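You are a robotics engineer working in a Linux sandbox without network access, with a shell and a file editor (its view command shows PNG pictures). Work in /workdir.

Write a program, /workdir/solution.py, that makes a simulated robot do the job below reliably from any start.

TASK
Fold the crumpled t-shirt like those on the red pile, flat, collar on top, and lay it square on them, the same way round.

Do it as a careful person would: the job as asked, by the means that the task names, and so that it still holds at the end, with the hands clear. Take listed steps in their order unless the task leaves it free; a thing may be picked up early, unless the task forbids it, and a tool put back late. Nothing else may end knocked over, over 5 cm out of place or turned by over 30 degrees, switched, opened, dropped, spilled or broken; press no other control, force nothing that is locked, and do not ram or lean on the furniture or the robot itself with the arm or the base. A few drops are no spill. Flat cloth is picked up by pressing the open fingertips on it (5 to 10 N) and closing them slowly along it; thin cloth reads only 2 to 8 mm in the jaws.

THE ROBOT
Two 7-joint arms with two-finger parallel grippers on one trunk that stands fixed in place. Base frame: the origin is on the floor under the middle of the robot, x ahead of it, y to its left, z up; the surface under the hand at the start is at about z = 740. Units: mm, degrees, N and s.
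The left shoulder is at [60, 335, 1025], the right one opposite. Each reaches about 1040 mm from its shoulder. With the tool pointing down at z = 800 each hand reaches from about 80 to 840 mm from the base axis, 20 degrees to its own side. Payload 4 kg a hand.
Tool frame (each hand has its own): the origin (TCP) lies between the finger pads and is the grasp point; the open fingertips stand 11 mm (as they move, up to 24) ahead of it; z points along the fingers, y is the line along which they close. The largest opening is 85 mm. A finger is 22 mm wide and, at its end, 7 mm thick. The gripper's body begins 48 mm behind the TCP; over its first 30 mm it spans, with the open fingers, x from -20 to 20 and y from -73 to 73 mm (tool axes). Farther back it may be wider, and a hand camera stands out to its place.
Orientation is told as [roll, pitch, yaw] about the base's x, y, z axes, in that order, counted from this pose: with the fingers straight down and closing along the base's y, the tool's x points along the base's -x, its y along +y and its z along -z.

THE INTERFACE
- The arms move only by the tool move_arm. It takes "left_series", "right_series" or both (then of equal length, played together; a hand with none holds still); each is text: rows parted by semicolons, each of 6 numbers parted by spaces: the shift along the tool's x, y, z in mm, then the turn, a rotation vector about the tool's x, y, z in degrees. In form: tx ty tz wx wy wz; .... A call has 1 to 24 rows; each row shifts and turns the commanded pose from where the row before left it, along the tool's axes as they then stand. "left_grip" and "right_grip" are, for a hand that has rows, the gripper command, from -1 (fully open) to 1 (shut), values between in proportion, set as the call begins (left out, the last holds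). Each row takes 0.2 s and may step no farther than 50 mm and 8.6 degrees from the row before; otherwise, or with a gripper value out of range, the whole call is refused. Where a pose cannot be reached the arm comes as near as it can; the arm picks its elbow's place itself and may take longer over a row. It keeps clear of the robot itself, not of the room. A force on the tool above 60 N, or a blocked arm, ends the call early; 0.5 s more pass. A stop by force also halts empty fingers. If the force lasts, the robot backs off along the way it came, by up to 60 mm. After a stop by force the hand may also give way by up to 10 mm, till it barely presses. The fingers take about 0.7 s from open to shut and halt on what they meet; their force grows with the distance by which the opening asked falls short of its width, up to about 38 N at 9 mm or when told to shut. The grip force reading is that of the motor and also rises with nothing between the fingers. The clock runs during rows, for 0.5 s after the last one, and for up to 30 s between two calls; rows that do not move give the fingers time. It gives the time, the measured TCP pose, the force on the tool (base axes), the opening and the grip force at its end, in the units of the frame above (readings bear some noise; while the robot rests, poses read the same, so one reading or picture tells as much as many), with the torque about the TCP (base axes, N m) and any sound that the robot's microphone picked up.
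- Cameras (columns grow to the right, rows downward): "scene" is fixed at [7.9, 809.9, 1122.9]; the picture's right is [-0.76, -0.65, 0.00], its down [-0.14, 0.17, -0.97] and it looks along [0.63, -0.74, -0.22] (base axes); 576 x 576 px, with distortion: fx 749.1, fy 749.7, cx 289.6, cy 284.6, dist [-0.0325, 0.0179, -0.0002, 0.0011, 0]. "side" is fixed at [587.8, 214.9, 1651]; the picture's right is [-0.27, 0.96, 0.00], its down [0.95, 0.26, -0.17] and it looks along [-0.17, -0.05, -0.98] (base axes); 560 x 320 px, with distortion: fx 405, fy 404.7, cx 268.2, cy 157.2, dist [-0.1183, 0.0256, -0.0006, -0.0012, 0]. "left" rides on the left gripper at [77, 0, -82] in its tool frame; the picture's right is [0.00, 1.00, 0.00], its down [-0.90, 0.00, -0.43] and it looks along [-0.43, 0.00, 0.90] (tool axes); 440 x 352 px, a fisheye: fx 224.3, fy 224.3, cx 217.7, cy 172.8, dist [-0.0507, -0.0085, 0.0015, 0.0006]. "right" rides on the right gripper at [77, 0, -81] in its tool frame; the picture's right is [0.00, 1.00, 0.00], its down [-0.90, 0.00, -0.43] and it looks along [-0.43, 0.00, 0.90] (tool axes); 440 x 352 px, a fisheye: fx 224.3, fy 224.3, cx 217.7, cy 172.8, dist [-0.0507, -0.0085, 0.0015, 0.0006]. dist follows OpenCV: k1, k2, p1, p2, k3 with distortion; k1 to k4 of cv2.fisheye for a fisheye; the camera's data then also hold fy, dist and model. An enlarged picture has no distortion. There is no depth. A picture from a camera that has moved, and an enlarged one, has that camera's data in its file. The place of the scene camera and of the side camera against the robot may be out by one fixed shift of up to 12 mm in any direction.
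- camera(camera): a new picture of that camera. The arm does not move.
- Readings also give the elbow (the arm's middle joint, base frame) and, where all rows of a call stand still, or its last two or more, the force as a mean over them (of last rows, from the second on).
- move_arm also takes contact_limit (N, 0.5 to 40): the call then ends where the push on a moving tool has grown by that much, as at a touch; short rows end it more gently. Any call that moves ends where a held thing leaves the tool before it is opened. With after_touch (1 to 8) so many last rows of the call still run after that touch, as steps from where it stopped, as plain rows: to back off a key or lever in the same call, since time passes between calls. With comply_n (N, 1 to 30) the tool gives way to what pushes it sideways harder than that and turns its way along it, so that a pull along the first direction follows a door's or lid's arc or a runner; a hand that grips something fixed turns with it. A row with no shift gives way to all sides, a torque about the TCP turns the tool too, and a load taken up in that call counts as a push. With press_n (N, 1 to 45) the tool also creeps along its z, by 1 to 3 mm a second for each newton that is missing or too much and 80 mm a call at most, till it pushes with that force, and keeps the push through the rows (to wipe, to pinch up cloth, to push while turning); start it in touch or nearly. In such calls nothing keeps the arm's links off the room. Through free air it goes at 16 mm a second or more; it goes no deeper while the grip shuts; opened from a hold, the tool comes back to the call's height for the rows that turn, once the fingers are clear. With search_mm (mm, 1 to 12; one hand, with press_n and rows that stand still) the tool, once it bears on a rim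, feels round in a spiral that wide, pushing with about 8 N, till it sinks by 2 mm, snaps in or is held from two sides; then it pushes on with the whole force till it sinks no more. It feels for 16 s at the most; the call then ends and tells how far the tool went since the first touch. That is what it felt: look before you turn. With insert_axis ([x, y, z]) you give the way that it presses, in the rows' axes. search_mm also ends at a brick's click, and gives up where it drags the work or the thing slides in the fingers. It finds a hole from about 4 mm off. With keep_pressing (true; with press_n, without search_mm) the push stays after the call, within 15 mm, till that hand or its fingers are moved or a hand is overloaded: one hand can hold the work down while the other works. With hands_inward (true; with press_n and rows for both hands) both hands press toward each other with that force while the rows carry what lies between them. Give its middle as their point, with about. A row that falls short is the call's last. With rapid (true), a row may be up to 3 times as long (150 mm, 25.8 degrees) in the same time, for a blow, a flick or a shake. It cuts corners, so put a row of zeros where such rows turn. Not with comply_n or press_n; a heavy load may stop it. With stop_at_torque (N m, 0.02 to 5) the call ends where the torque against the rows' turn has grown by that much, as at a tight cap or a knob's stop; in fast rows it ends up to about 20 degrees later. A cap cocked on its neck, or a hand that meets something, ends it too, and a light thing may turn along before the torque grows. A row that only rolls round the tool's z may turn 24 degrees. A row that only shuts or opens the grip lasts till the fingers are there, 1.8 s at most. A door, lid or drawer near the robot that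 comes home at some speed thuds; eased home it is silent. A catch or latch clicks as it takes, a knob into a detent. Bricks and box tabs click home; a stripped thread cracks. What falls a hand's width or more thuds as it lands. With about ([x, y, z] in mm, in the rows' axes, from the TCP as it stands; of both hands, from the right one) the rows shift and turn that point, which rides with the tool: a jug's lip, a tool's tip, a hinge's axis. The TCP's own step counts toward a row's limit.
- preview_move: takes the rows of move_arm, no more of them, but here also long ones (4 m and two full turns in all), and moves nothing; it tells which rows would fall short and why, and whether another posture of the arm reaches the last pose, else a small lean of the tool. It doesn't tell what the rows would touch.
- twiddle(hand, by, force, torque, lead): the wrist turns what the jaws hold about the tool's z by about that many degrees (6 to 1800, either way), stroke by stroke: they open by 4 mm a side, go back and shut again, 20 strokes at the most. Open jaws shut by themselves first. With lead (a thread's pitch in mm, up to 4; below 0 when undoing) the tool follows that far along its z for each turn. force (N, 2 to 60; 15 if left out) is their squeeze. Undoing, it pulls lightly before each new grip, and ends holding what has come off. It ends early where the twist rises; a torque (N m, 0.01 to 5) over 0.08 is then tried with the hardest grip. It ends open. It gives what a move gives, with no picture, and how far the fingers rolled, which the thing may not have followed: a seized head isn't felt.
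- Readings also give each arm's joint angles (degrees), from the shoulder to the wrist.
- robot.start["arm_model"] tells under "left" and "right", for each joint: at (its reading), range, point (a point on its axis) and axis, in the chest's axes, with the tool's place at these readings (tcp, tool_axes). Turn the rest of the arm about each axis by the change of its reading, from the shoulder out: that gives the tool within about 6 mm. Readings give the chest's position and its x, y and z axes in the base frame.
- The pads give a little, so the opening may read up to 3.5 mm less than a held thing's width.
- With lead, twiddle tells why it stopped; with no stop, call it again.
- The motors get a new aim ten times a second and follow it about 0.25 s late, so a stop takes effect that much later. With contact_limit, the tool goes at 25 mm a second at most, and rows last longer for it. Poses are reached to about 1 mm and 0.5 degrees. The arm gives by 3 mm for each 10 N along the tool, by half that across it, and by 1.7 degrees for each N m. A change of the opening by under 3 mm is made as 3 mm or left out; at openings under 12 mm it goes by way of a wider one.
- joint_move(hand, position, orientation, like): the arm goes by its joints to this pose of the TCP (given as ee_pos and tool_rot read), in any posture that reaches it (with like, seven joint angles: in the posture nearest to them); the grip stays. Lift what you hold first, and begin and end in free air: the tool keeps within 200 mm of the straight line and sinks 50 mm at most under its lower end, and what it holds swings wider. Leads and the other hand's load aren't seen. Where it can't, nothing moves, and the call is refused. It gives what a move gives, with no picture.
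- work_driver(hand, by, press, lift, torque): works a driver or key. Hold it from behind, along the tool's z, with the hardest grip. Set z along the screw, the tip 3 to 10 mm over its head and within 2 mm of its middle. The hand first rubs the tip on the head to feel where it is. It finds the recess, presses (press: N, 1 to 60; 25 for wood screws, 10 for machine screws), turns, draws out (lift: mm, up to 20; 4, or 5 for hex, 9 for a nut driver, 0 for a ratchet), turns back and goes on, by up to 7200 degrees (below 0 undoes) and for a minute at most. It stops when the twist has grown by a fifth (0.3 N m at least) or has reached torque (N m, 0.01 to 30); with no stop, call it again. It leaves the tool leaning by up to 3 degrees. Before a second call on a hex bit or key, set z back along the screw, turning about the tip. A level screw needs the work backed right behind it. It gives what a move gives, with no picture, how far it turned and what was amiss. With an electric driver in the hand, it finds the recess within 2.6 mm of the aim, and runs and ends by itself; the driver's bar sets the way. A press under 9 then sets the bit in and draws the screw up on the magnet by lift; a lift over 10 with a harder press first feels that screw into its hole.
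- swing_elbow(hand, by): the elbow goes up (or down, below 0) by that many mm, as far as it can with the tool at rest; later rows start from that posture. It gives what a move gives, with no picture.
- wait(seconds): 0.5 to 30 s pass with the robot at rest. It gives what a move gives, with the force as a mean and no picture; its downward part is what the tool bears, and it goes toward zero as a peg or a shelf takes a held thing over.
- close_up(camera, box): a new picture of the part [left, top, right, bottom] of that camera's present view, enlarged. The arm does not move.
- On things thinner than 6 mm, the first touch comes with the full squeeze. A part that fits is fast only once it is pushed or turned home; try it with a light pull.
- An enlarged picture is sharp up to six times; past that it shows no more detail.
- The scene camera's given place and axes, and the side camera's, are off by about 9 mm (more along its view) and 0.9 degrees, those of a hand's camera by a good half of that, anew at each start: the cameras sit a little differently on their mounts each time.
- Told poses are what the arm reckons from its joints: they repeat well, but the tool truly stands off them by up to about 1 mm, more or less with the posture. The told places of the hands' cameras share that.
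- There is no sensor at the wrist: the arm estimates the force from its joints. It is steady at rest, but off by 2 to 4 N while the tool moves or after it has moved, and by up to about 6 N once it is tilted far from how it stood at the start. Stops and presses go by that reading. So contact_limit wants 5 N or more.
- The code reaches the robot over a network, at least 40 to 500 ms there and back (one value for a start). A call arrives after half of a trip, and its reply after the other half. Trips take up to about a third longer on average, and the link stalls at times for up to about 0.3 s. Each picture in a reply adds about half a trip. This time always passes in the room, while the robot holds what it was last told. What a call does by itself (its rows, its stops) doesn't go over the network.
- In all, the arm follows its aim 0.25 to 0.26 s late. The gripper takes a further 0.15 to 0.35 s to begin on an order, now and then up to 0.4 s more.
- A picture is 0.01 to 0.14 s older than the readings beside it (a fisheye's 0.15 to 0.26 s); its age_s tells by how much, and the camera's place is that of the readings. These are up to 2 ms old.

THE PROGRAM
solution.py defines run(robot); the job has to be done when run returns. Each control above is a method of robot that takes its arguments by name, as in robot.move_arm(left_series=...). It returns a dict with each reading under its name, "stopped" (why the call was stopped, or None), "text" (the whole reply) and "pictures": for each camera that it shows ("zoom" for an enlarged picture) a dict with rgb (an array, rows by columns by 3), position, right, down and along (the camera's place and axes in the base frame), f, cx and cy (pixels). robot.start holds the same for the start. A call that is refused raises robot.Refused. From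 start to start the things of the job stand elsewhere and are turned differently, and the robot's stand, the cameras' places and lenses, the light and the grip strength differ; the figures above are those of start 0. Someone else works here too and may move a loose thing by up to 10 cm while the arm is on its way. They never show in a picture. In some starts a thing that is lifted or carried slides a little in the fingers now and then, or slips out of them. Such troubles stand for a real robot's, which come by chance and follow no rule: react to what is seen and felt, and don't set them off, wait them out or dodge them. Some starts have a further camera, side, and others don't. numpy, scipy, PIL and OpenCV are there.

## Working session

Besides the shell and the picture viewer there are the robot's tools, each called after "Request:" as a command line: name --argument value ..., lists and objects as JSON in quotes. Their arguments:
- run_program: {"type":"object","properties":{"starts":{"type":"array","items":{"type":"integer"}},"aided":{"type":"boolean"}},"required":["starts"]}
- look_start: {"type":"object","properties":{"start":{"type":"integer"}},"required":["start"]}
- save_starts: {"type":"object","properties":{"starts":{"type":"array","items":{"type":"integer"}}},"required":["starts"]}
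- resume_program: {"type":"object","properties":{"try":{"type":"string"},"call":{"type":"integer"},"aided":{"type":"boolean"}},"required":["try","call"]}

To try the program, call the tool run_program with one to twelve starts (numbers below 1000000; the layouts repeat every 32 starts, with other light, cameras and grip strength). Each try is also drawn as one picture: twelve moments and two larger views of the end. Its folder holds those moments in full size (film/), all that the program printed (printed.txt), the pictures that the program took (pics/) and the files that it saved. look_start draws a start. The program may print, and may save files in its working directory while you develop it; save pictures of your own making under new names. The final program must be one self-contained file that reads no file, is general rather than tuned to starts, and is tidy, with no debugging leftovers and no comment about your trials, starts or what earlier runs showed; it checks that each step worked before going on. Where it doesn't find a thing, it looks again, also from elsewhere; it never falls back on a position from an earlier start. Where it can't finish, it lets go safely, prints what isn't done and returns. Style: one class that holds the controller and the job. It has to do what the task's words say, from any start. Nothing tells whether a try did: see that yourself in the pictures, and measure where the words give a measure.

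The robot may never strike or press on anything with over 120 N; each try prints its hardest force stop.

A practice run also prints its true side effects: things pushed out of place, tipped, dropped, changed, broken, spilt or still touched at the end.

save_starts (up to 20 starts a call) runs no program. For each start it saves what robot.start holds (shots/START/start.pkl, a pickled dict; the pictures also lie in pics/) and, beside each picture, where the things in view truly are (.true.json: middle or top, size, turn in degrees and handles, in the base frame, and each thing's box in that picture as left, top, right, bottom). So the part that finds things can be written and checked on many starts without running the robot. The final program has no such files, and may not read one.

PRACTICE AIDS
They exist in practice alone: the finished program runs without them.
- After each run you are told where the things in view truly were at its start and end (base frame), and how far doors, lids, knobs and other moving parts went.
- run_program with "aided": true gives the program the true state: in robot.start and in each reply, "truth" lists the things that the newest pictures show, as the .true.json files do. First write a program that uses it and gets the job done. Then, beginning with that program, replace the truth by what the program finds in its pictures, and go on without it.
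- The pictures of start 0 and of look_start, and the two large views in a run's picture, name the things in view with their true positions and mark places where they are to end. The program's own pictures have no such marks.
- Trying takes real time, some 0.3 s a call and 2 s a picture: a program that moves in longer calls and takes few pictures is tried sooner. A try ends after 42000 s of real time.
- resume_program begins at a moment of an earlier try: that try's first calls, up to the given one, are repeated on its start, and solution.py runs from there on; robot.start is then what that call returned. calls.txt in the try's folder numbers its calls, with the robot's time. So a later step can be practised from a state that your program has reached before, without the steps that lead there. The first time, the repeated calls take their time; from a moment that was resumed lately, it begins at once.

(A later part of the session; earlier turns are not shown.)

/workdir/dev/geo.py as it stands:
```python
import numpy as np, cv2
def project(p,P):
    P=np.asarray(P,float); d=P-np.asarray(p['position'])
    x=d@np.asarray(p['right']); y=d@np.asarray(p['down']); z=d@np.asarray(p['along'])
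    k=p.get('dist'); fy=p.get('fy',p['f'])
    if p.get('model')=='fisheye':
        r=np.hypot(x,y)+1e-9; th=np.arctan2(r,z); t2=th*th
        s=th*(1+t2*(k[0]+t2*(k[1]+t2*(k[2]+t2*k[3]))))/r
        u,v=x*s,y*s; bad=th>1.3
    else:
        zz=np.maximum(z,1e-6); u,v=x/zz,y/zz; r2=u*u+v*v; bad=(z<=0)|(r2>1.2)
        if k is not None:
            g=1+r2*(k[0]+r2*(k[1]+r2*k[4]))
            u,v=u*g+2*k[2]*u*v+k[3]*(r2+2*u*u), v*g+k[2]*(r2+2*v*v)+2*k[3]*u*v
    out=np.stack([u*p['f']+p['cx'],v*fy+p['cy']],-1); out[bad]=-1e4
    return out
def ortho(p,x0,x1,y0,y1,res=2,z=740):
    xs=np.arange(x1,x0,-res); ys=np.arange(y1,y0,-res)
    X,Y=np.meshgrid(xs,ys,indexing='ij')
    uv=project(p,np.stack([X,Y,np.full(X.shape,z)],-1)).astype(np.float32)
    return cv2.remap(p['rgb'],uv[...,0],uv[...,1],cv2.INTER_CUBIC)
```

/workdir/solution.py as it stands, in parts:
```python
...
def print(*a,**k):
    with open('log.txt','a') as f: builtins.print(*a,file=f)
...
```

```bash
cd /workdir; ls; ls dev runs; cat dev/base1.py
```

```text
dev
pics
runs
shots
solution.py
start0
dev:
base0.py
base1.py
geo.py
kin.py
lg.py
mont.py
ov0.png
ov1.png
ov2.png
ov2.py
ov3.png
overview.py
t.py
tab.png
v.png

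runs:
003_start4
004_start1
004_start11
004_start13
004_start19
004_start30
004_start31
004_start4
004_start8
005_start1
005_start11
005_start12
005_start13
005_start16
005_start19
005_start22
005_start23
005_start30
005_start31
005_start4
005_start8
006_start1
006_start11
006_start12
006_start13
006_start17
006_start19
006_start23
006_start30
006_start31
006_start4
006_start5
006_start8
007_start8
import time, pickle, os, re, builtins
def print(*a,**k):
    with open('log.txt','a') as f: builtins.print(*a,file=f)
import numpy as np, cv2
from scipy.spatial.transform import Rotation as Rot
R0=np.diag([-1.,1,-1])
SH={'left':np.array([60,335,1025.]),'right':np.array([60,-335,1025.])}
def rpy(r,p,y): return Rot.from_euler('xyz',[r,p,y],degrees=True).as_matrix()@R0
def ori(yaw,tilt=0,toward=None):
    """camera on the side `yaw`; fingers lean by tilt toward azimuth `toward`"""
    R=rpy(0,0,yaw+180)
    if toward is None: toward=yaw
    a=np.radians(toward)
    return Rot.from_rotvec(np.radians(tilt)*np.array([np.sin(a),-np.cos(a),0])).as_matrix()@R
def project(p,P):
    P=np.asarray(P,float); d=P-np.asarray(p['position'])
    x=d@np.asarray(p['right']); y=d@np.asarray(p['down']); z=d@np.asarray(p['along'])
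    k=p.get('dist'); fy=p.get('fy',p['f'])
    if p.get('model')=='fisheye':
        r=np.hypot(x,y)+1e-9; th=np.arctan2(r,z); t2=th*th
        s=th*(1+t2*(k[0]+t2*(k[1]+t2*(k[2]+t2*k[3]))))/r
        u,v=x*s,y*s; bad=th>1.3
    else:
        zz=np.maximum(z,1e-6); u,v=x/zz,y/zz; r2=u*u+v*v; bad=(z<=0)|(r2>4)
        if k is not None:
            g=1+r2*(k[0]+r2*(k[1]+r2*k[4]))
            u,v=u*g+2*k[2]*u*v+k[3]*(r2+2*u*u), v*g+k[2]*(r2+2*v*v)+2*k[3]*u*v
    out=np.stack([u*p['f']+p['cx'],v*fy+p['cy']],-1); out[bad]=-1e4
    return out
X1,Y1,RES=1100,1100,2
def ortho(p,z=743):
    X,Y=np.meshgrid(np.arange(X1,100,-RES),np.arange(Y1,-700,-RES),indexing='ij')
    uv=project(p,np.stack([X,Y,np.full(X.shape,z)],-1)).astype(np.float32)
    return cv2.remap(p['rgb'],uv[...,0],uv[...,1],cv2.INTER_CUBIC)
def redmask(im):
    f=im.astype(np.float32); return ((f[...,0]>1.55*f[...,1]+5)&(f[...,0]>1.4*f[...,2]+5)).astype(np.uint8)
def xy(rc): rc=np.asarray(rc,float); return np.stack([X1-rc[...,0]*RES,Y1-rc[...,1]*RES],-1)
def grip(w): return float(np.clip(1-2*w/85,-1,1))
class B:
    def __init__(s,robot):
        s.r=robot; s.last=dict(robot.start); s.t0=time.time(); s.n=0; s.calls=0
        m=re.search(r'start(\d+)',os.getcwd()); s.id=int(m.group(1)) if m else -1
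    def pose(s,h):
        return np.array(s.last[h+'_ee_pos'],float), rpy(*s.last[h+'_tool_rot'])
    def log(s,tag):
        l=s.last
        print(f"[{time.time()-s.t0:6.1f}] #{s.calls} t={l['t']:.1f} {tag} stop={l['stopped']}",*[f"{h[0]}:{l[h+'_ee_pos']} {l[h+'_tool_rot']} F{l[h+'_ft_force']} w{l[h+'_width']} q{[int(q) for q in l[h+'_joint angles']]}" for h in('left','right')],flush=True)
        for ln in l['text'].split('\n'):
            if not re.match(r'(t:|left_|right_|chest|left joints|right joints)',ln): print('      !',ln)
    def truth(s):
        t=s.last.get('truth')
        if t is None: return None
        if isinstance(t,dict): t=t['things']
        for x in t:
            if 'lies_open' in x: print('   truth',{k:v for k,v in x.items() if k in('centre','own_corners','neck','lies_open','top_z')}); return x
    def call(s,name,**kw):
        s.calls+=1; r=getattr(s.r,name)(**kw); s.last={**s.last,**r}; return r
    def path(s,left=None,right=None,step=48,tag='',hold=0,**kw):
        """waypoints (pos, R or None) per hand"""
        way={h:v for h,v in(('left',left),('right',right)) if v is not None}
        cur={h:s.pose(h) for h in way}; rows={h:[] for h in way}
        ang=25 if kw.get('rapid') else 8.4
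        for k in range(max(map(len,way.values()))):
            tg={h:(cur[h] if k>=len(v) else (np.array(v[k][0],float),cur[h][1] if v[k][1] is None else v[k][1])) for h,v in way.items()}
            n=1
            for h in tg:
                n=max(n,int(np.ceil(np.linalg.norm(tg[h][0]-cur[h][0])/step)),int(np.ceil(np.degrees(Rot.from_matrix(cur[h][1].T@tg[h][1]).magnitude())/ang)))
            for h in tg:
                w=Rot.from_matrix(cur[h][1].T@tg[h][1]).as_rotvec()/n; d=(tg[h][0]-cur[h][0])/n; R=cur[h][1]
                for i in range(n):
                    rows[h].append(' '.join('%.3f'%v for v in np.r_[R.T@d,np.degrees(w)])); R=R@Rot.from_rotvec(w).as_matrix()
            cur=tg
        for h in rows: rows[h]+=['0 0 0 0 0 0']*hold
        n=len(next(iter(rows.values())))
        for i in range(0,n,24):
            s.call('move_arm',**{h+'_series':';'.join(rows[h][i:i+24]) for h in rows},**kw)
            if s.last['stopped']: break
        s.log(f'{tag} ({n} rows)'); return s.last
    def still(s,h,n=1,tag='',**kw):
        s.call('move_arm',**{x+'_series':';'.join(['0 0 0 0 0 0']*n) for x in ([h] if isinstance(h,str) else h)},**kw); s.log(tag)
    def cam(s,c):
        return s.call('camera',camera=c)['pictures'][c]
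    def turn_out(s):
        rows={}
        for h in SH:
            q7=s.last[h+'_joint angles'][6]
            rows[h+'_series']=';'.join([f'0 0 0 0 0 {-22.5*np.sign(q7)*SGN}']*8)
        s.call('move_arm',**rows); s.log('turn out')
SGN=1
def torpy(R): return [float(v) for v in Rot.from_matrix(R@R0.T).as_euler('xyz',degrees=True)]
def az(h,p): return float(np.degrees(np.arctan2(p[1]-SH[h][1],p[0]-SH[h][0])))
def home(b):
    for h,p in(('left',[450,400,1150]),('right',[450,-400,1150])):
        try:
            b.call('joint_move',hand=h,position=p,orientation=torpy(ori(0)),like=[0,10,0,85,0,85,0]); b.log('home')
        except Exception as e: print('refused',e)
def look(b,h,name):
    p=b.cam(h); o=ortho(p); b.truth(); b.n+=1
    cv2.imwrite(f'o{b.n:02d}_{name}.png',o[:,:,::-1]); return o
def biggest(m,near=None):
    n,l,st,ce=cv2.connectedComponentsWithStats(m)
    ks=[k for k in range(1,n) if st[k,4]>1000]
    k=min(ks,key=lambda k:np.linalg.norm(xy(ce[k][::-1])-near))
    return (l==k).astype(np.uint8)

def unit(a): return np.array([np.cos(np.radians(a)),np.sin(np.radians(a))])
def ang(v): return float(np.degrees(np.arctan2(v[1],v[0])))
def wrap(a,p=360): return (a+p/2)%p-p/2
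def reach_tilt(h,p,yaw,lim=715):
    for t in range(0,61,3):
        R=ori(yaw,t); w=np.array(p)-309.5*R[:,2]
        if np.linalg.norm(w-SH[h])<lim: return t
    return None
def pose_at(h,p,yaw):
    for k in range(0,91,5):
        y=yaw+np.clip(wrap(az(h,p)-yaw),-k,k); t=reach_tilt(h,p,y)
        if t is not None: return (np.array(p,float),ori(y,t))
    print('UNREACHABLE',h,p); return (np.array(p,float),ori(az(h,p),60))
F=dict(rapid=True,step=130)
def pinch(b,G,w=36,f=7,fast=False):
    """G: hand -> (xy, yaw)"""
    W={}
    for h,(g,yaw) in G.items():
        yaw=az(h,g)+wrap(yaw-az(h,g),180); p,R=pose_at(h,[*g,765],yaw); tip=np.array([*g,741.]); 
        t=np.arccos(min(1,-R[2,2])); base=tip-R[:,2]*23+[0,0,11*np.sin(t)]
        W[h]=[(base+[0,0,70],R),(base+[0,0,-0.5 if fast else 2],R)]
    b.path(**{h:W[h][:1] for h in W},tag='pre',**F,**{h+'_grip':grip(w) for h in G})
    b.path(**{h:W[h][1:] for h in W},tag='down')
    b.still(list(G),1,**({} if fast else {'press_n':f}),tag='shut',**{h+'_grip':1 for h in G})
    return all(b.last[h+'_width']>0.6 for h in G)
def yaw_of(R): return ang(R[:2,0]) if np.linalg.norm(R[:2,0])>0.2 else ang(R[:2,2])
def corner(m,p,inset=20):
    """grasp point and direction for the corner near p"""
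    P=xy(np.argwhere(m)); p=np.array(p[:2]); near=P[np.linalg.norm(P-p,axis=1)<50]; u=p-near.mean(0); u/=np.linalg.norm(u)
    return p-u*inset,ang(u)
def tip_of(m,score,inset=12):
    P=xy(np.argwhere(m)); sc=score(P); e=P[np.argmax(sc)]
    near=P[np.linalg.norm(P-e,axis=1)<45]; u=e-near.mean(0); u/=np.linalg.norm(u)
    return e-u*inset,ang(u)

HALF=np.array([(0,12),(25,9),(49,0),(75,17),(130,40),(185,68),(240,102),(193,177),(156,175),(153,416)],float)
OUT=np.vstack([HALF,HALF[:0:-1]*[-1,1]])
def place(fr,q):
    o,a=fr; u=unit(a); v=unit(a+90); q=np.asarray(q,float)
    return o+q[...,:1]*v-q[...,1:]*u
def px(P): return np.stack([(Y1-P[...,1])/RES,(X1-P[...,0])/RES],-1)
def fit(m):
    from scipy.optimize import minimize
    sd=(cv2.distanceTransform(1-m,cv2.DIST_L2,5)-cv2.distanceTransform(m,cv2.DIST_L2,5))*RES
    from scipy.ndimage import map_coordinates
    pts=np.vstack([np.linspace(OUT[i],OUT[(i+1)%len(OUT)],max(2,int(np.linalg.norm(OUT[i]-OUT[(i+1)%len(OUT)])/8)),endpoint=False) for i in range(len(OUT))])
    c=xy(np.argwhere(m)).mean(0)
    def cost(p):
        d=map_coordinates(sd,px(place((p[:2],p[2]/4),pts))[:,::-1].T,order=1); return np.log1p((d/5)**2).mean()
    a=min(range(0,360,10),key=lambda a:cost(np.r_[c+200*unit(a),a*4])); p0=np.r_[c+200*unit(a),a*4]
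    r=minimize(cost,p0,method='Nelder-Mead',options=dict(initial_simplex=p0+np.vstack([np.zeros(3),np.eye(3)*15])))
    print('fit',r.x,r.fun); return r.x[:2],wrap(r.x[2]/4)
def lean(R,t,toward):
    a=np.radians(toward); return Rot.from_rotvec(np.radians(t)*np.array([np.sin(a),-np.cos(a),0])).as_matrix()@R
def fold(b,T,hk=0.7,tilt=30,zend=10,n=7):
    """T: hand -> target xy of the fingertips"""
    W={}
    for h,q in T.items():
        p,R=b.pose(h); tip=p+24*R[:,2]; d=np.linalg.norm(q-tip[:2])/2; back=ang(tip[:2]-q); W[h]=[]
        for k in range(1,n+1):
            a=np.pi*k/n; s=(1-np.cos(a))/2; s=0.5*s+0.5*k/n; Rk=lean(R,tilt*k/n,back)
            t=np.r_[tip[:2]+(q-tip[:2])*s,tip[2]+hk*d*np.sin(a)+(zend+11*np.sin(np.radians(tilt)))*k/n]
            W[h].append((t-24*Rk[:,2],Rk))
    b.path(**W,tag='fold')
def release(b,hs,then,w=30):
    b.still(hs,1,**{h+'_grip':grip(w) for h in hs},tag='open')
    b.path(**{h:[(b.pose(h)[0]-b.pose(h)[1][:,2]*50+[0,0,50],None)]+([then[h]] if h in then else []) for h in hs},tag='up',**F,hold=1)
def zoom(b,h,name,box=[60,0,380,260]):
    r=b.call('close_up',camera=h,box=box); o=ortho(r['pictures']['zoom']); b.n+=1; cv2.imwrite(f'o{b.n:02d}_{name}.png',o[:,:,::-1]); b.truth(); return o
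```

```bash
cd /workdir; cat dev/kin.py; cat dev/mont.py; cat dev/lg.py; diff dev/base1.py runs/006_start8/solution.py | head -150
```

```text
class Arm:
    def __init__(s,start,h):
        m=start['arm_model'][h]; s.at=np.radians(m['at']); s.rng=np.radians(m['range'])
        c=np.array(start['chest position']); A=np.array(start['chest axes']).T
        s.pt=np.array(m['point'])@A.T+c; s.ax=np.array(m['axis'])@A.T; s.ax/=np.linalg.norm(s.ax,axis=1)[:,None]
        s.tcp=A@np.array(m['tcp'])+c; s.R=A@np.array(m['tool_axes']).T
    def fk(s,q):
        R=np.eye(3); t=np.zeros(3); P=[];Ax=[]
        for i in range(7):
            p=R@s.pt[i]+t; a=R@s.ax[i]; P.append(p); Ax.append(a)
            Q=cv2.Rodrigues(a*(q[i]-s.at[i]))[0]; R=Q@R; t=Q@(t-p)+p
        return R@s.tcp+t,R@s.R,np.array(P),np.array(Ax)
    def ik(s,p,R,q,it=60):
        q=np.array(q,float)
        for _ in range(it):
            x,Rx,P,A=s.fk(q); e=np.r_[(p-x)/300,cv2.Rodrigues(R@Rx.T)[0].ravel()]
            if np.linalg.norm(e)<1e-3: break
            J=np.vstack([np.cross(A,x-P).T/300,A.T])
            dq=J.T@np.linalg.solve(J@J.T+1e-3*np.eye(6),e); dq*=min(1,0.3/np.abs(dq).max())
            q=np.clip(q+dq,s.rng[:,0],s.rng[:,1])
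        return q,np.linalg.norm(e)*300
import sys,glob,cv2,numpy as np,re
def mont(files,cols,out='dev/v.png',crop=None,scale=1,labels=None):
    T=[]
    for i,f in enumerate(files):
        im=cv2.imread(f) if isinstance(f,str) else f
        if crop: im=im[crop[0]:crop[1],crop[2]:crop[3]]
        if scale!=1: im=cv2.resize(im,None,fx=scale,fy=scale,interpolation=cv2.INTER_AREA if scale<1 else cv2.INTER_CUBIC)
        im=np.ascontiguousarray(im)
        lab=labels[i] if labels else (re.sub(r'runs/|start|pics/|\.png|\.jpg','',f) if isinstance(f,str) else '')
        cv2.putText(im,lab,(3,13),0,0.45,(0,0,0),3); cv2.putText(im,lab,(3,13),0,0.45,(0,255,255),1); T.append(im)
    h=max(t.shape[0] for t in T); w=max(t.shape[1] for t in T)
    T=[np.pad(t,((0,h-t.shape[0]),(0,w-t.shape[1]),(0,0))) for t in T]
    while len(T)%cols: T.append(T[0]*0)
    cv2.imwrite(out,np.vstack([np.hstack(T[i:i+cols]) for i in range(0,len(T),cols)]))
def nat(s): return [int(x) if x.isdigit() else x for x in re.split(r'(\d+)',s)]
def G(p): return sorted(glob.glob(p),key=nat)
if __name__=='__main__':
    a=sys.argv
    mont(G(a[1]),int(a[2]),scale=float(a[3]) if len(a)>3 else 1,crop=[int(v) for v in a[4].split(',')] if len(a)>4 else None)
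import re,sys,glob
for d in sorted(glob.glob(sys.argv[1])):
    out=[]
    for ln in open(d+'/log.txt'):
        m=re.match(r'\[ *([\d.]+)\] #(\d+) t=([\d.]+) (.*?) stop=(.*?) l:\[(.*?)\].*?F\[(.*?)\] w([\d.-]+).* r:\[(.*?)\].*?F\[(.*?)\] w([\d.-]+)',ln)
        if m and re.match(sys.argv[2],m[4]): out.append(f"{m[4].split()[0]}:{float(m[8]):.1f}/{float(m[11]):.1f}"+(f"(z{m[6].split(',')[2]}/{m[9].split(',')[2]})" if m[4].startswith('shut') else '')+(f"(F{m[7].split(',')[1]})" if m[4].startswith('rest') else ''))
        if ln.startswith('D '): out.append('D%.0f'%float(ln[2:]))
    print(d[-8:],' '.join(out).replace('/ ','/').replace('z ','z'))
77d76
<             if s.last['stopped']: break
125c124
<         t=np.arccos(min(1,-R[2,2])); base=tip-R[:,2]*23+[0,0,11*np.sin(t)]
---
>         t=np.arccos(-R[2,2]); base=tip-R[:,2]*23+[0,0,11*np.sin(t)]
140,174c139,196
< 
< HALF=np.array([(0,12),(25,9),(49,0),(75,17),(130,40),(185,68),(240,102),(193,177),(156,175),(153,416)],float)
< OUT=np.vstack([HALF,HALF[:0:-1]*[-1,1]])
< def place(fr,q):
<     o,a=fr; u=unit(a); v=unit(a+90); q=np.asarray(q,float)
<     return o+q[...,:1]*v-q[...,1:]*u
< def px(P): return np.stack([(Y1-P[...,1])/RES,(X1-P[...,0])/RES],-1)
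< def fit(m):
<     from scipy.optimize import minimize
<     sd=(cv2.distanceTransform(1-m,cv2.DIST_L2,5)-cv2.distanceTransform(m,cv2.DIST_L2,5))*RES
<     from scipy.ndimage import map_coordinates
<     pts=np.vstack([np.linspace(OUT[i],OUT[(i+1)%len(OUT)],max(2,int(np.linalg.norm(OUT[i]-OUT[(i+1)%len(OUT)])/8)),endpoint=False) for i in range(len(OUT))])
<     c=xy(np.argwhere(m)).mean(0)
<     def cost(p):
<         d=map_coordinates(sd,px(place((p[:2],p[2]/4),pts))[:,::-1].T,order=1); return np.log1p((d/5)**2).mean()
<     a=min(range(0,360,10),key=lambda a:cost(np.r_[c+200*unit(a),a*4])); p0=np.r_[c+200*unit(a),a*4]
<     r=minimize(cost,p0,method='Nelder-Mead',options=dict(initial_simplex=p0+np.vstack([np.zeros(3),np.eye(3)*15])))
<     print('fit',r.x,r.fun); return r.x[:2],wrap(r.x[2]/4)
< def lean(R,t,toward):
<     a=np.radians(toward); return Rot.from_rotvec(np.radians(t)*np.array([np.sin(a),-np.cos(a),0])).as_matrix()@R
< def fold(b,T,hk=0.7,tilt=30,zend=10,n=7):
<     """T: hand -> target xy of the fingertips"""
<     W={}
<     for h,q in T.items():
<         p,R=b.pose(h); tip=p+24*R[:,2]; d=np.linalg.norm(q-tip[:2])/2; back=ang(tip[:2]-q); W[h]=[]
<         for k in range(1,n+1):
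<             a=np.pi*k/n; s=(1-np.cos(a))/2; s=0.5*s+0.5*k/n; Rk=lean(R,tilt*k/n,back)
<             t=np.r_[tip[:2]+(q-tip[:2])*s,tip[2]+hk*d*np.sin(a)+(zend+11*np.sin(np.radians(tilt)))*k/n]
<             W[h].append((t-24*Rk[:,2],Rk))
<     b.path(**W,tag='fold')
< def release(b,hs,then,w=30):
<     b.still(hs,1,**{h+'_grip':grip(w) for h in hs},tag='open')
<     b.path(**{h:[(b.pose(h)[0]-b.pose(h)[1][:,2]*50+[0,0,50],None)]+([then[h]] if h in then else []) for h in hs},tag='up',**F,hold=1)
< def zoom(b,h,name,box=[60,0,380,260]):
<     r=b.call('close_up',camera=h,box=box); o=ortho(r['pictures']['zoom']); b.n+=1; cv2.imwrite(f'o{b.n:02d}_{name}.png',o[:,:,::-1]); b.truth(); return o
---
> def run(robot):
>     b=B(robot); t=b.truth(); c=np.array(t['centre']); k=[1,4,8,11,13,19,30,31,12,23,17,5].index(b.id)
>     py=min(x['centre'][1] for x in robot.start['truth']['things']) if isinstance(robot.start['truth'],dict) else min(x['centre'][1] for x in robot.start['truth'])
>     yc=max(py+440,110); fast=k%3==0
>     home(b); BOTH=['left','right']
>     def see(h,name):
>         o=look(b,h,name); t=b.truth(); return biggest(redmask(o),np.array(t['centre'][:2])),np.array(t['own_corners'])[:,:2]
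>     def take(G):
>         for inset in(20,30,40):
>             todo={h:corner(m,p,inset) for h,(m,p) in G.items() if inset==20 or b.last[h+'_width']<0.6}
>             if pinch(b,todo,fast=fast and inset==20): return
>             print('MISS',inset)
>         raise SystemExit
>     def rel(hs,then):
>         b.still(hs,1,**{h+'_grip':grip(36) for h in hs},tag='open')
>         b.path(**{h:[(b.pose(h)[0]+[0,0,110],None),then[h]] for h in hs},tag='up',**F,hold=1)
>     VIEW=([450,yc+30,1240],ori(0,12)); PARK=([380,-380,1100],ori(0,0))
>     def two(D,L,mode,ang0=90):
>         l,r=b.pose('left'),b.pose('right'); turn=wrap(90-ang((l[0]-r[0])[:2])); D0=min(D,np.linalg.norm((l[0]-r[0])[:2]))
>         yw={'left':wrap(yaw_of(l[1])+turn),'right':wrap(yaw_of(r[1])+turn)}; print('two',D,D0,turn,yw)
>         yw={h:np.clip(v,-80,80) for h,v in yw.items()}
>         def at(x,z,D,t):
>             o={}
>             for h,s in(('left',1),('right',-1)):
>                 p=[x,yc+s*D/2,z]
>                 for tt in range(t,65,3):
>                     R=ori(yw[h],tt,az(h,p)*0.7)
>                     if np.linalg.norm(p-309.5*R[:,2]-SH[h])<715: break
>                 o[h]=(p,R)
>             return o
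>         def seq(*A): return {h:[a[h] for a in A] for h in SH}
>         up=dict(left=(l[0]+[0,0,90],None),right=(r[0]+[0,0,90],None)); top=770+L+20
>         if mode=='in':
>             b.path(**seq(up,at(600,top,D,20),at(340+L+30,top-30,D,20)),tag='lift',step=49)
>             b.path(**seq(at(420,830,D,0),at(340,775,D,0)),tag='lay')
>         elif mode=='out':
>             b.path(**seq(up,at(420,top,D,10),at(300,top-30,D,0)),tag='lift',step=49)
>             b.path(**seq(at(300+L-40,830,D,0),at(330+L,775,D,0)),tag='lay')
>         elif mode=='fling':
>             b.path(**seq(up,at(420,top,D,20)),tag='lift',step=49)
>             b.path(**seq(at(720,top-40,D,30),at(480,860,D,5),at(340,778,D,0)),tag='fling',rapid=True,step=145)
>     b.path(right=[pose_at('right',[c[0]-20,c[1]-40,1150],20)],tag='look',**F,hold=1)
>     m,C=see('right','heap')
>     u=C[3]-c[:2]; g,d=tip_of(m,lambda P:P@u,16)
>     if not pinch(b,{'right':(g,d)}): return
>     b.path(right=[([*g,900],None),([500,yc+130,1150],ori(40,40)),([500,yc+240,1270],ori(45,52)),pose_at('right',[500,yc-80,900],20),pose_at('right',[500,yc-240,785],0)],left=[([400,yc+500,1150],None)],tag='hang lay')
>     b.path(left=[([450,yc+180,1150],ori(-30,15))],tag='look',**F,hold=1)
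>     m,C=see('left','B'); H=b.pose('right')[0][:2]
>     dist=np.linalg.norm(C-H,axis=1); j=2 if dist[2]>dist[1]-5 else 1
>     take({'left':(m,C[j])})
>     if j==1:
>         two(470,300,'in'); rel(['left'],{'left':VIEW}); m,C=see('left','C'); take({'left':(m,C[2])})
>     two(440,340,['in','fling'][k%2]); rel(BOTH,{'left':VIEW,'right':PARK}); m,C=see('left','SS')
>     def pair(i,j):
>         if C[i][1]<C[j][1]: i,j=j,i
>         take({'left':(m,C[i]),'right':(m,C[j])})
>     pair(0,1); two(290,420,['in','fling','out'][k//4]); rel(BOTH,{'left':VIEW,'right':PARK}); m,C=see('left','HH')
>     r=b.call('close_up',camera='left',box=[60,0,380,260]); cv2.imwrite('zoom1.png',ortho(r['pictures']['zoom'])[:,:,::-1])
```

View /workdir/start0/pics/000_scene.png

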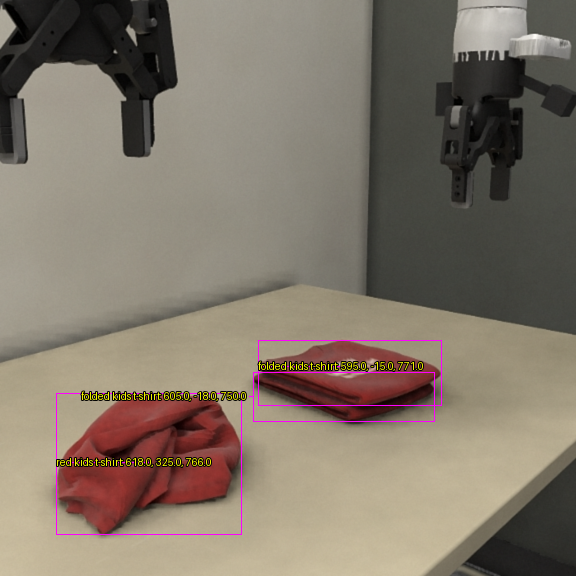

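```bash
cd /workdir; cat solution.py | tail -50; ls runs/007_start8 runs/006_start8 runs/006_start8/pics; cat runs/006_start8/calls.txt; python3 -c "
import pickle
s=pickle.load(open('shots/8/start.pkl','rb'))
print(s.keys()); print(s['text'][:3000])
import json
print(json.dumps(json.load(open('shots/8/pics/000_right.true.json')),indent=0)[:3000])
"
```

```text
    P=xy(np.argwhere(m)); sc=score(P); e=P[np.argmax(sc)]
    near=P[np.linalg.norm(P-e,axis=1)<45]; u=e-near.mean(0); u/=np.linalg.norm(u)
    return e-u*inset,ang(u)

HALF=np.array([(0,12),(25,9),(49,0),(75,17),(130,40),(185,68),(240,102),(193,177),(156,175),(153,416)],float)
OUT=np.vstack([HALF,HALF[:0:-1]*[-1,1]])
def place(fr,q):
    o,a=fr; u=unit(a); v=unit(a+90); q=np.asarray(q,float)
    return o+q[...,:1]*v-q[...,1:]*u
def px(P): return np.stack([(Y1-P[...,1])/RES,(X1-P[...,0])/RES],-1)
def fit(m):
    from scipy.optimize import minimize
    sd=(cv2.distanceTransform(1-m,cv2.DIST_L2,5)-cv2.distanceTransform(m,cv2.DIST_L2,5))*RES
    from scipy.ndimage import map_coordinates
    pts=np.vstack([np.linspace(OUT[i],OUT[(i+1)%len(OUT)],max(2,int(np.linalg.norm(OUT[i]-OUT[(i+1)%len(OUT)])/8)),endpoint=False) for i in range(len(OUT))])
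    c=xy(np.argwhere(m)).mean(0)
    def cost(p):
        d=map_coordinates(sd,px(place((p[:2],p[2]/4),pts))[:,::-1].T,order=1); return np.log1p((d/5)**2).mean()
    a=min(range(0,360,10),key=lambda a:cost(np.r_[c+200*unit(a),a*4])); p0=np.r_[c+200*unit(a),a*4]
    r=minimize(cost,p0,method='Nelder-Mead',options=dict(initial_simplex=p0+np.vstack([np.zeros(3),np.eye(3)*15])))
    print('fit',r.x,r.fun); return r.x[:2],wrap(r.x[2]/4)
def lean(R,t,toward):
    a=np.radians(toward); return Rot.from_rotvec(np.radians(t)*np.array([np.sin(a),-np.cos(a),0])).as_matrix()@R
def fold(b,T,hk=0.7,tilt=30,zend=10,n=7):
    """T: hand -> target xy of the fingertips"""
    W={}
    for h,q in T.items():
        p,R=b.pose(h); tip=p+24*R[:,2]; d=np.linalg.norm(q-tip[:2])/2; back=ang(tip[:2]-q); W[h]=[]
        for k in range(1,n+1):
            a=np.pi*k/n; s=(1-np.cos(a))/2; s=0.5*s+0.5*k/n; Rk=lean(R,tilt*k/n,back)
            t=np.r_[tip[:2]+(q-tip[:2])*s,tip[2]+hk*d*np.sin(a)+(zend+11*np.sin(np.radians(tilt)))*k/n]
            W[h].append((t-24*Rk[:,2],Rk))
    b.path(**W,tag='fold')
def release(b,hs,then,w=30):
    b.still(hs,1,**{h+'_grip':grip(w) for h in hs},tag='open')
    b.path(**{h:[(b.pose(h)[0]-b.pose(h)[1][:,2]*50+[0,0,50],None)]+([then[h]] if h in then else []) for h in hs},tag='up',**F,hold=1)
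def zoom(b,h,name,box=[60,0,380,260]):
    r=b.call('close_up',camera=h,box=box); o=ortho(r['pictures']['zoom']); b.n+=1; cv2.imwrite(f'o{b.n:02d}_{name}.png',o[:,:,::-1]); b.truth(); return o
def run(robot):
    b=B(robot); BOTH=['left','right']; yc=104
    VIEW=([480,yc+30,1200],ori(0,15)); PARK=([380,-380,1100],ori(0,0)); LP=([400,520,1100],ori(0,0))
    o=zoom(b,'left','flat'); fr=fit(biggest(redmask(o),np.array([520,yc]))); a=fr[1]
    def one(h,q,yaw,line,then,**k):
        pinch(b,{h:(place(fr,q),yaw)},w=30,fast=True)
        fold(b,{h:place(fr,(2*line-q[0],q[1]))},**k)
        release(b,[h],then)
    one('left',(205,132),a+90,90,{'left':VIEW}); zoom(b,'left','L1')
    one('left',(143,375),a+90,90,{'left':VIEW}); zoom(b,'left','L2')
    b.path(left=[LP],tag='park',**F)
    one('right',(-146,230),a+90,-90,{'right':PARK}); b.path(left=[VIEW],tag='view',**F,hold=1); zoom(b,'left','R1')
runs/006_start8:
calls.txt
film
film.png
log.txt
o01_heap.png
o02_B.png
o03_SS.png
o04_HH.png
pics
printed.txt
solution.py
zoom1.png

runs/006_start8/pics:
000_left.json
000_left.png
000_right.json
000_right.png
000_scene.json
000_scene.png
000_side.json
000_side.png
006_right.json
006_right.png
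016_left.json
016_left.png
026_left.json
026_left.png
037_left.json
037_left.png
038_zoom.json
038_zoom.png

runs/007_start8:
calls.txt
film
film.png
log.txt
o01_flat.png
o02_L1.png
o03_L2.png
o04_R1.png
pics
printed.txt
solution.py
1 7.4 s joint_move
2 14.6 s joint_move
3 16.6 s move_arm
4 16.7 s camera
5 18.3 s move_arm
6 19.3 s move_arm
7 24.9 s move_arm
8 30.4 s move_arm
9 33.4 s move_arm
10 35.5 s move_arm
11 35.6 s camera
12 38.3 s move_arm
13 39.3 s move_arm
14 41.5 s move_arm
15 44.4 s move_arm
16 47.4 s move_arm
17 48.8 s move_arm
18 52.0 s move_arm
19 52.0 s camera
20 55.0 s move_arm
21 56.7 s move_arm
22 59.3 s move_arm
23 63.4 s move_arm
24 67.6 s move_arm
25 68.8 s move_arm
26 72.0 s move_arm
27 72.0 s camera
28 72.2 s close_up
dict_keys(['stopped', 'text', 't', 'left_ee_pos', 'left_tool_rot', 'left_ft_force', 'left_wrist_torque', 'left_width', 'left_grasp_force', 'left_joint angles', 'left_elbow', 'right_ee_pos', 'right_tool_rot', 'right_ft_force', 'right_wrist_torque', 'right_width', 'right_grasp_force', 'right_joint angles', 'right_elbow', 'chest position', 'chest axes', 'pictures', 'arm_model'])
t: 0.0
left_ee_pos: [480.6, 253.3, 1025.5]
left_tool_rot: [-0.1, -0.1, 0.1]
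left_ft_force: [0.0, 0.0, 0.0]
left_wrist_torque: [0.0, 0.0, 0.0]
left_width: 85.1
left_grasp_force: 0.1
left_joint angles: [141.3, -48.6, 83.7, 90.9, 48.4, 94.0, 123.8]
left_elbow: [310.1, 516.0, 1308.0]
right_ee_pos: [501.1, -210.8, 1037.1]
right_tool_rot: [0.1, -0.1, 0.1]
right_ft_force: [0.0, 0.0, 0.0]
right_wrist_torque: [0.0, 0.0, 0.0]
right_width: 85.1
right_grasp_force: 0.1
right_joint angles: [-21.0, 33.0, -62.0, 80.9, 29.0, 83.1, 139.6]
right_elbow: [266.1, -418.9, 1381.1]
chest position: [0.1, 0.1, 1024.7]
chest axes: [[1.0, 0.0004, 0.0], [-0.0004, 1.0, 0.0], [0.0, 0.0, 1.0]]
{
"time_s": 0.0,
"things": [
{
"name": "red kids t-shirt",
"centre": [
578.0,
24.0,
766.0
],
"corners": [
[
465.0,
54.0,
745.0
],
[
519.0,
-58.0,
771.0
],
[
682.0,
-63.0,
747.0
],
[
607.0,
135.0,
748.0
]
],
"top_z": 813.0,
"own_corners": [
[
596.0,
18.0,
741.0
],
[
559.0,
74.0,
741.0
],
[
536.0,
109.0,
745.0
],
[
648.0,
-47.0,
741.0
]
],
"lies_open": 0.24,
"neck": [
572.0,
138.0,
741.0
],
"box": [
279,
96,
382,
210
]
},
{
"name": "folded kids t-shirt",
"centre": [
520.0,
-338.0,
771.0
],
"size": [
189.0,
229.0,
21.0
],
"yaw": -112.0,
"tilt": 0,
"foot_top_z": [
761.0,
782.0
],
"box": [
87,
51,
206,
198
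]
},
{
"name": "folded kids t-shirt",
"centre": [
529.0,
-334.0,
750.0
],
"size": [
189.0,
229.0,
21.0
],
"yaw": -115.0,
"tilt": 0,
"foot_top_z": [
738.0,
762.0
],
"box": [
173,
94,
210,
192
]
}
]
}
```

```bash
cd /workdir; python3 dev/mont.py 'runs/007_start8/o0*.png' 4 1 130,430,340,660; cp dev/v.png dev/v1.png; python3 dev/mont.py 'runs/006*/zoom1.png' 4 0.9 100,450,300,650
```

```text
(no output)
```

View /workdir/dev/v1.png

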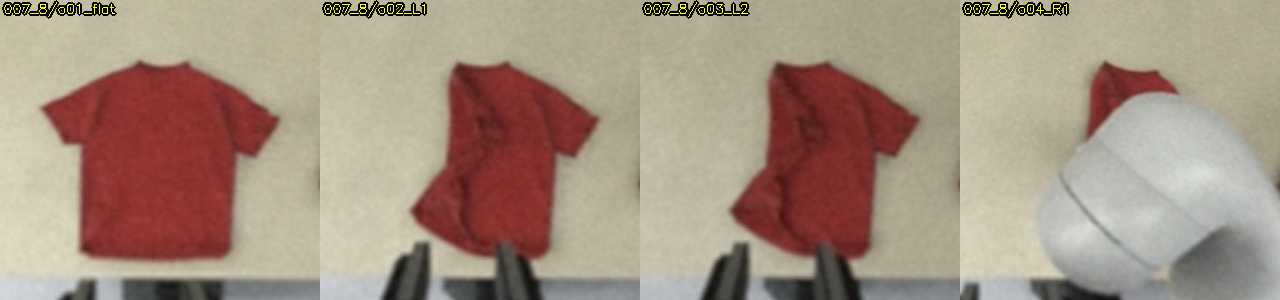

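View /workdir/dev/v.png

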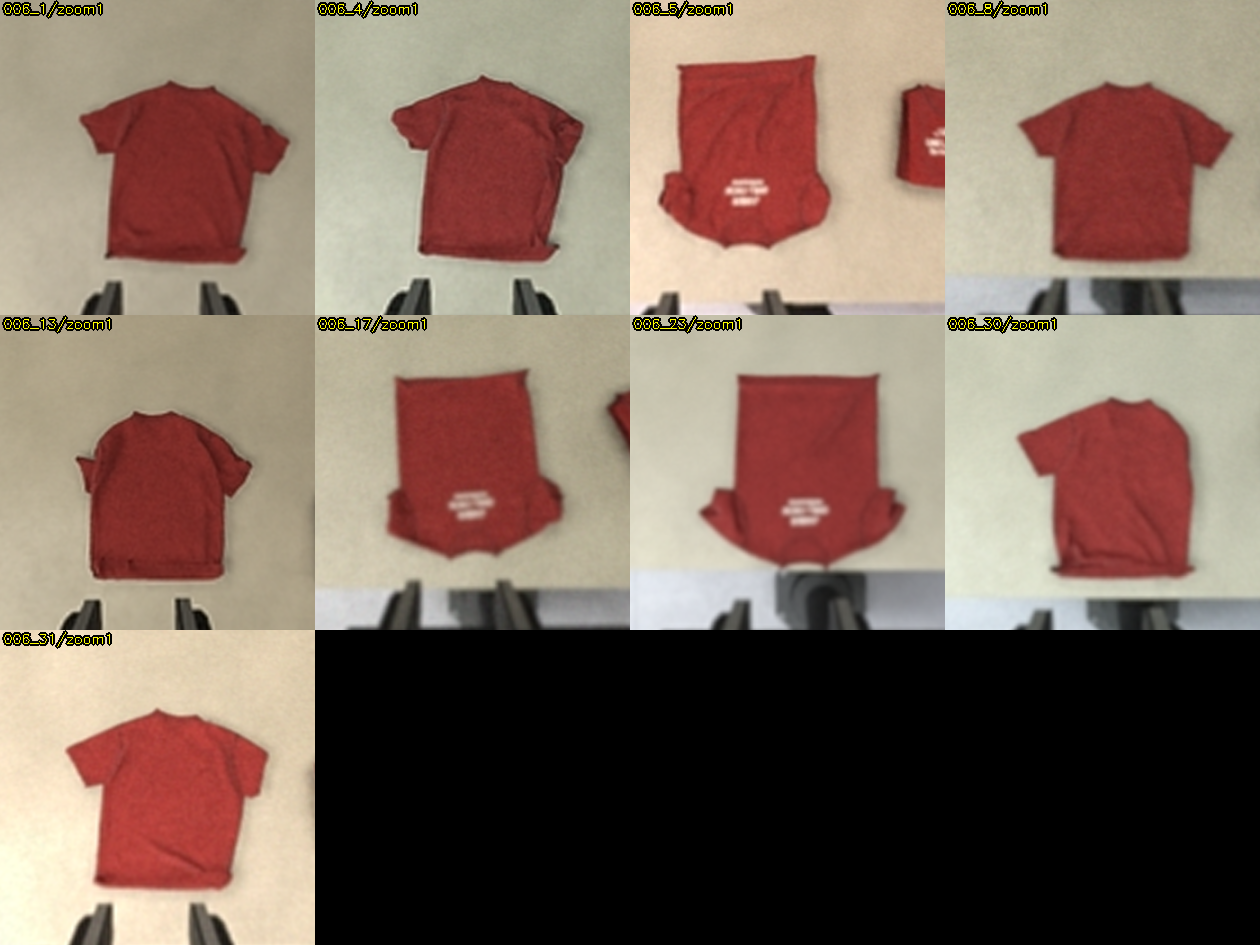

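```bash
cd /workdir; cat > dev/lay.py <<'E'
import json,glob,numpy as np,pickle
def layouts():
    L={}
    for k in range(32):
        th={}
        for f in glob.glob(f'shots/{k}/pics/*.true.json'):
            for t in json.load(open(f))['things']:
                th[(t['name'],round(t['centre'][2]))]=t
        top=[t for (n,z),t in th.items() if n.startswith('folded') and z>765]
        heap=[t for (n,z),t in th.items() if n.startswith('red')]
        L[k]=(top[0] if top else None,heap[0] if heap else None,list(th))
    return L
if __name__=='__main__':
    for k,(p,h,n) in layouts().items():
        if p is None: print(k,n); continue
        c=np.array(p['centre'][:2]); a=p['yaw']+90; a=(a+180)%360-180; u=np.array([np.cos(np.radians(a)),np.sin(np.radians(a))]); v=np.array([-u[1],u[0]])
        SL=np.array([60,335]); SR=np.array([60,-335])
        print(k,c,round(a),'heap',h and h['centre'][:2],'L-collar %.0f L-fold %.0f R-collar %.0f'%(np.linalg.norm(c+70*u+65*v-SL),np.linalg.norm(c-95*u+65*v-SL),np.linalg.norm(c+70*u-65*v-SR)))
E
python3 dev/lay.py; cat dev/ov2.py | head -50
```

```text
0 [595. -15.] -6 heap [618.0, 325.0] L-collar 678 L-fold 525 R-collar 647
1 [ 396. -361.] -19 heap [451.0, -53.0] L-collar 782 L-fold 660 R-collar 397
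2 [ 640. -241.] 30 heap [605.0, 61.0] L-collar 778 L-fold 734 R-collar 677
3 [428. -31.] 5 heap [489.0, 324.0] L-collar 523 L-fold 409 R-collar 507
4 [ 530. -348.] -33 heap [492.0, 9.0] L-collar 873 L-fold 717 R-collar 504
5 [ 599. -186.] -3 heap [516.0, 113.0] L-collar 766 L-fold 635 R-collar 611
6 [650. -76.] -32 heap [619.0, 192.0] L-collar 789 L-fold 624 R-collar 637
7 [617. 122.] -21 heap [610.0, 398.0] L-collar 670 L-fold 506 R-collar 705
8 [ 520. -338.] -22 heap [578.0, 24.0] L-collar 843 L-fold 700 R-collar 508
9 [400.  86.] -27 heap [473.0, 390.0] L-collar 486 L-fold 321 R-collar 499
10 [487.  22.] -5 heap [586.0, 334.0] L-collar 563 L-fold 415 R-collar 568
11 [ 544. -444.] 22 heap [455.0, -17.0] L-collar 869 L-fold 841 R-collar 591
12 [ 471. -324.] 0 heap [498.0, -101.0] L-collar 764 L-fold 673 R-collar 484
13 [ 406. -319.] 1 heap [375.0, 17.0] L-collar 719 L-fold 641 R-collar 420
14 [401. 106.] 2 heap [479.0, 383.0] L-collar 439 L-fold 296 R-collar 560
15 [471.  64.] 18 heap [491.0, 344.0] L-collar 494 L-fold 384 R-collar 614
16 [ 599. -455.] 10 heap [535.0, -185.0] L-collar 930 L-fold 860 R-collar 643
17 [ 651. -277.] 29 heap [576.0, 70.0] L-collar 811 L-fold 767 R-collar 685
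18 [419. -75.] 15 heap [492.0, 242.0] L-collar 526 L-fold 448 R-collar 493
19 [ 511. -313.] 24 heap [514.0, 41.0] L-collar 743 L-fold 712 R-collar 541
20 [ 732. -260.] -28 heap [667.0, 45.0] L-collar 954 L-fold 791 R-collar 703
21 [542. 136.] -24 heap [599.0, 424.0] L-collar 597 L-fold 434 R-collar 646
22 [ 471. -364.] -31 heap [497.0, -137.0] L-collar 846 L-fold 696 R-collar 454
23 [ 504. -396.] 20 heap [603.0, -99.0] L-collar 809 L-fold 777 R-collar 541
24 [ 754. -232.] -2 heap [657.0, 6.0] L-collar 917 L-fold 781 R-collar 763
25 [453. -54.] 36 heap [512.0, 260.0] L-collar 506 L-fold 481 R-collar 557
26 [489. 186.] -31 heap [574.0, 387.0] L-collar 538 L-fold 384 R-collar 626
27 [530. -66.] 21 heap [588.0, 283.0] L-collar 601 L-fold 518 R-collar 605
28 [ 613. -219.] 10 heap [601.0, 170.0] L-collar 775 L-fold 676 R-collar 636
29 [ 696. -333.] -17 heap [677.0, -34.0] L-collar 956 L-fold 808 R-collar 689
30 [ 621. -324.] 7 heap [549.0, -49.0] L-collar 855 L-fold 760 R-collar 640
31 [ 516. -302.] 7 heap [451.0, 38.0] L-collar 765 L-fold 683 R-collar 534
import pickle,sys; sys.path.insert(0,'dev')
from geo import *
T=[]
for i in range(32):
    s=pickle.load(open(f'shots/{i}/start.pkl','rb'))
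    a=ortho(s['pictures']['left'],0,1200,-1000,1100,5); b=ortho(s['pictures']['right'],0,1200,-1000,1100,5)
    ym=int((1100-(s['left_ee_pos'][1]+s['right_ee_pos'][1])/2)/5)
    a[:,ym:]=b[:,ym:]
    a=np.ascontiguousarray(a[:,:,::-1])
    for x in range(0,1200,200): cv2.line(a,(0,(1200-x)//5),(1000,(1200-x)//5),(255,100,0),1)
    for y in range(-800,1100,400): cv2.line(a,((1100-y)//5,0),((1100-y)//5,1000),(255,100,0) if y else (0,255,0),1)
    cv2.putText(a,str(i),(5,20),0,0.8,(0,255,255),2)
    T.append(a)
cv2.imwrite('dev/tab.png',np.vstack([np.hstack(T[i*4:i*4+4]) for i in range(8)]))
```

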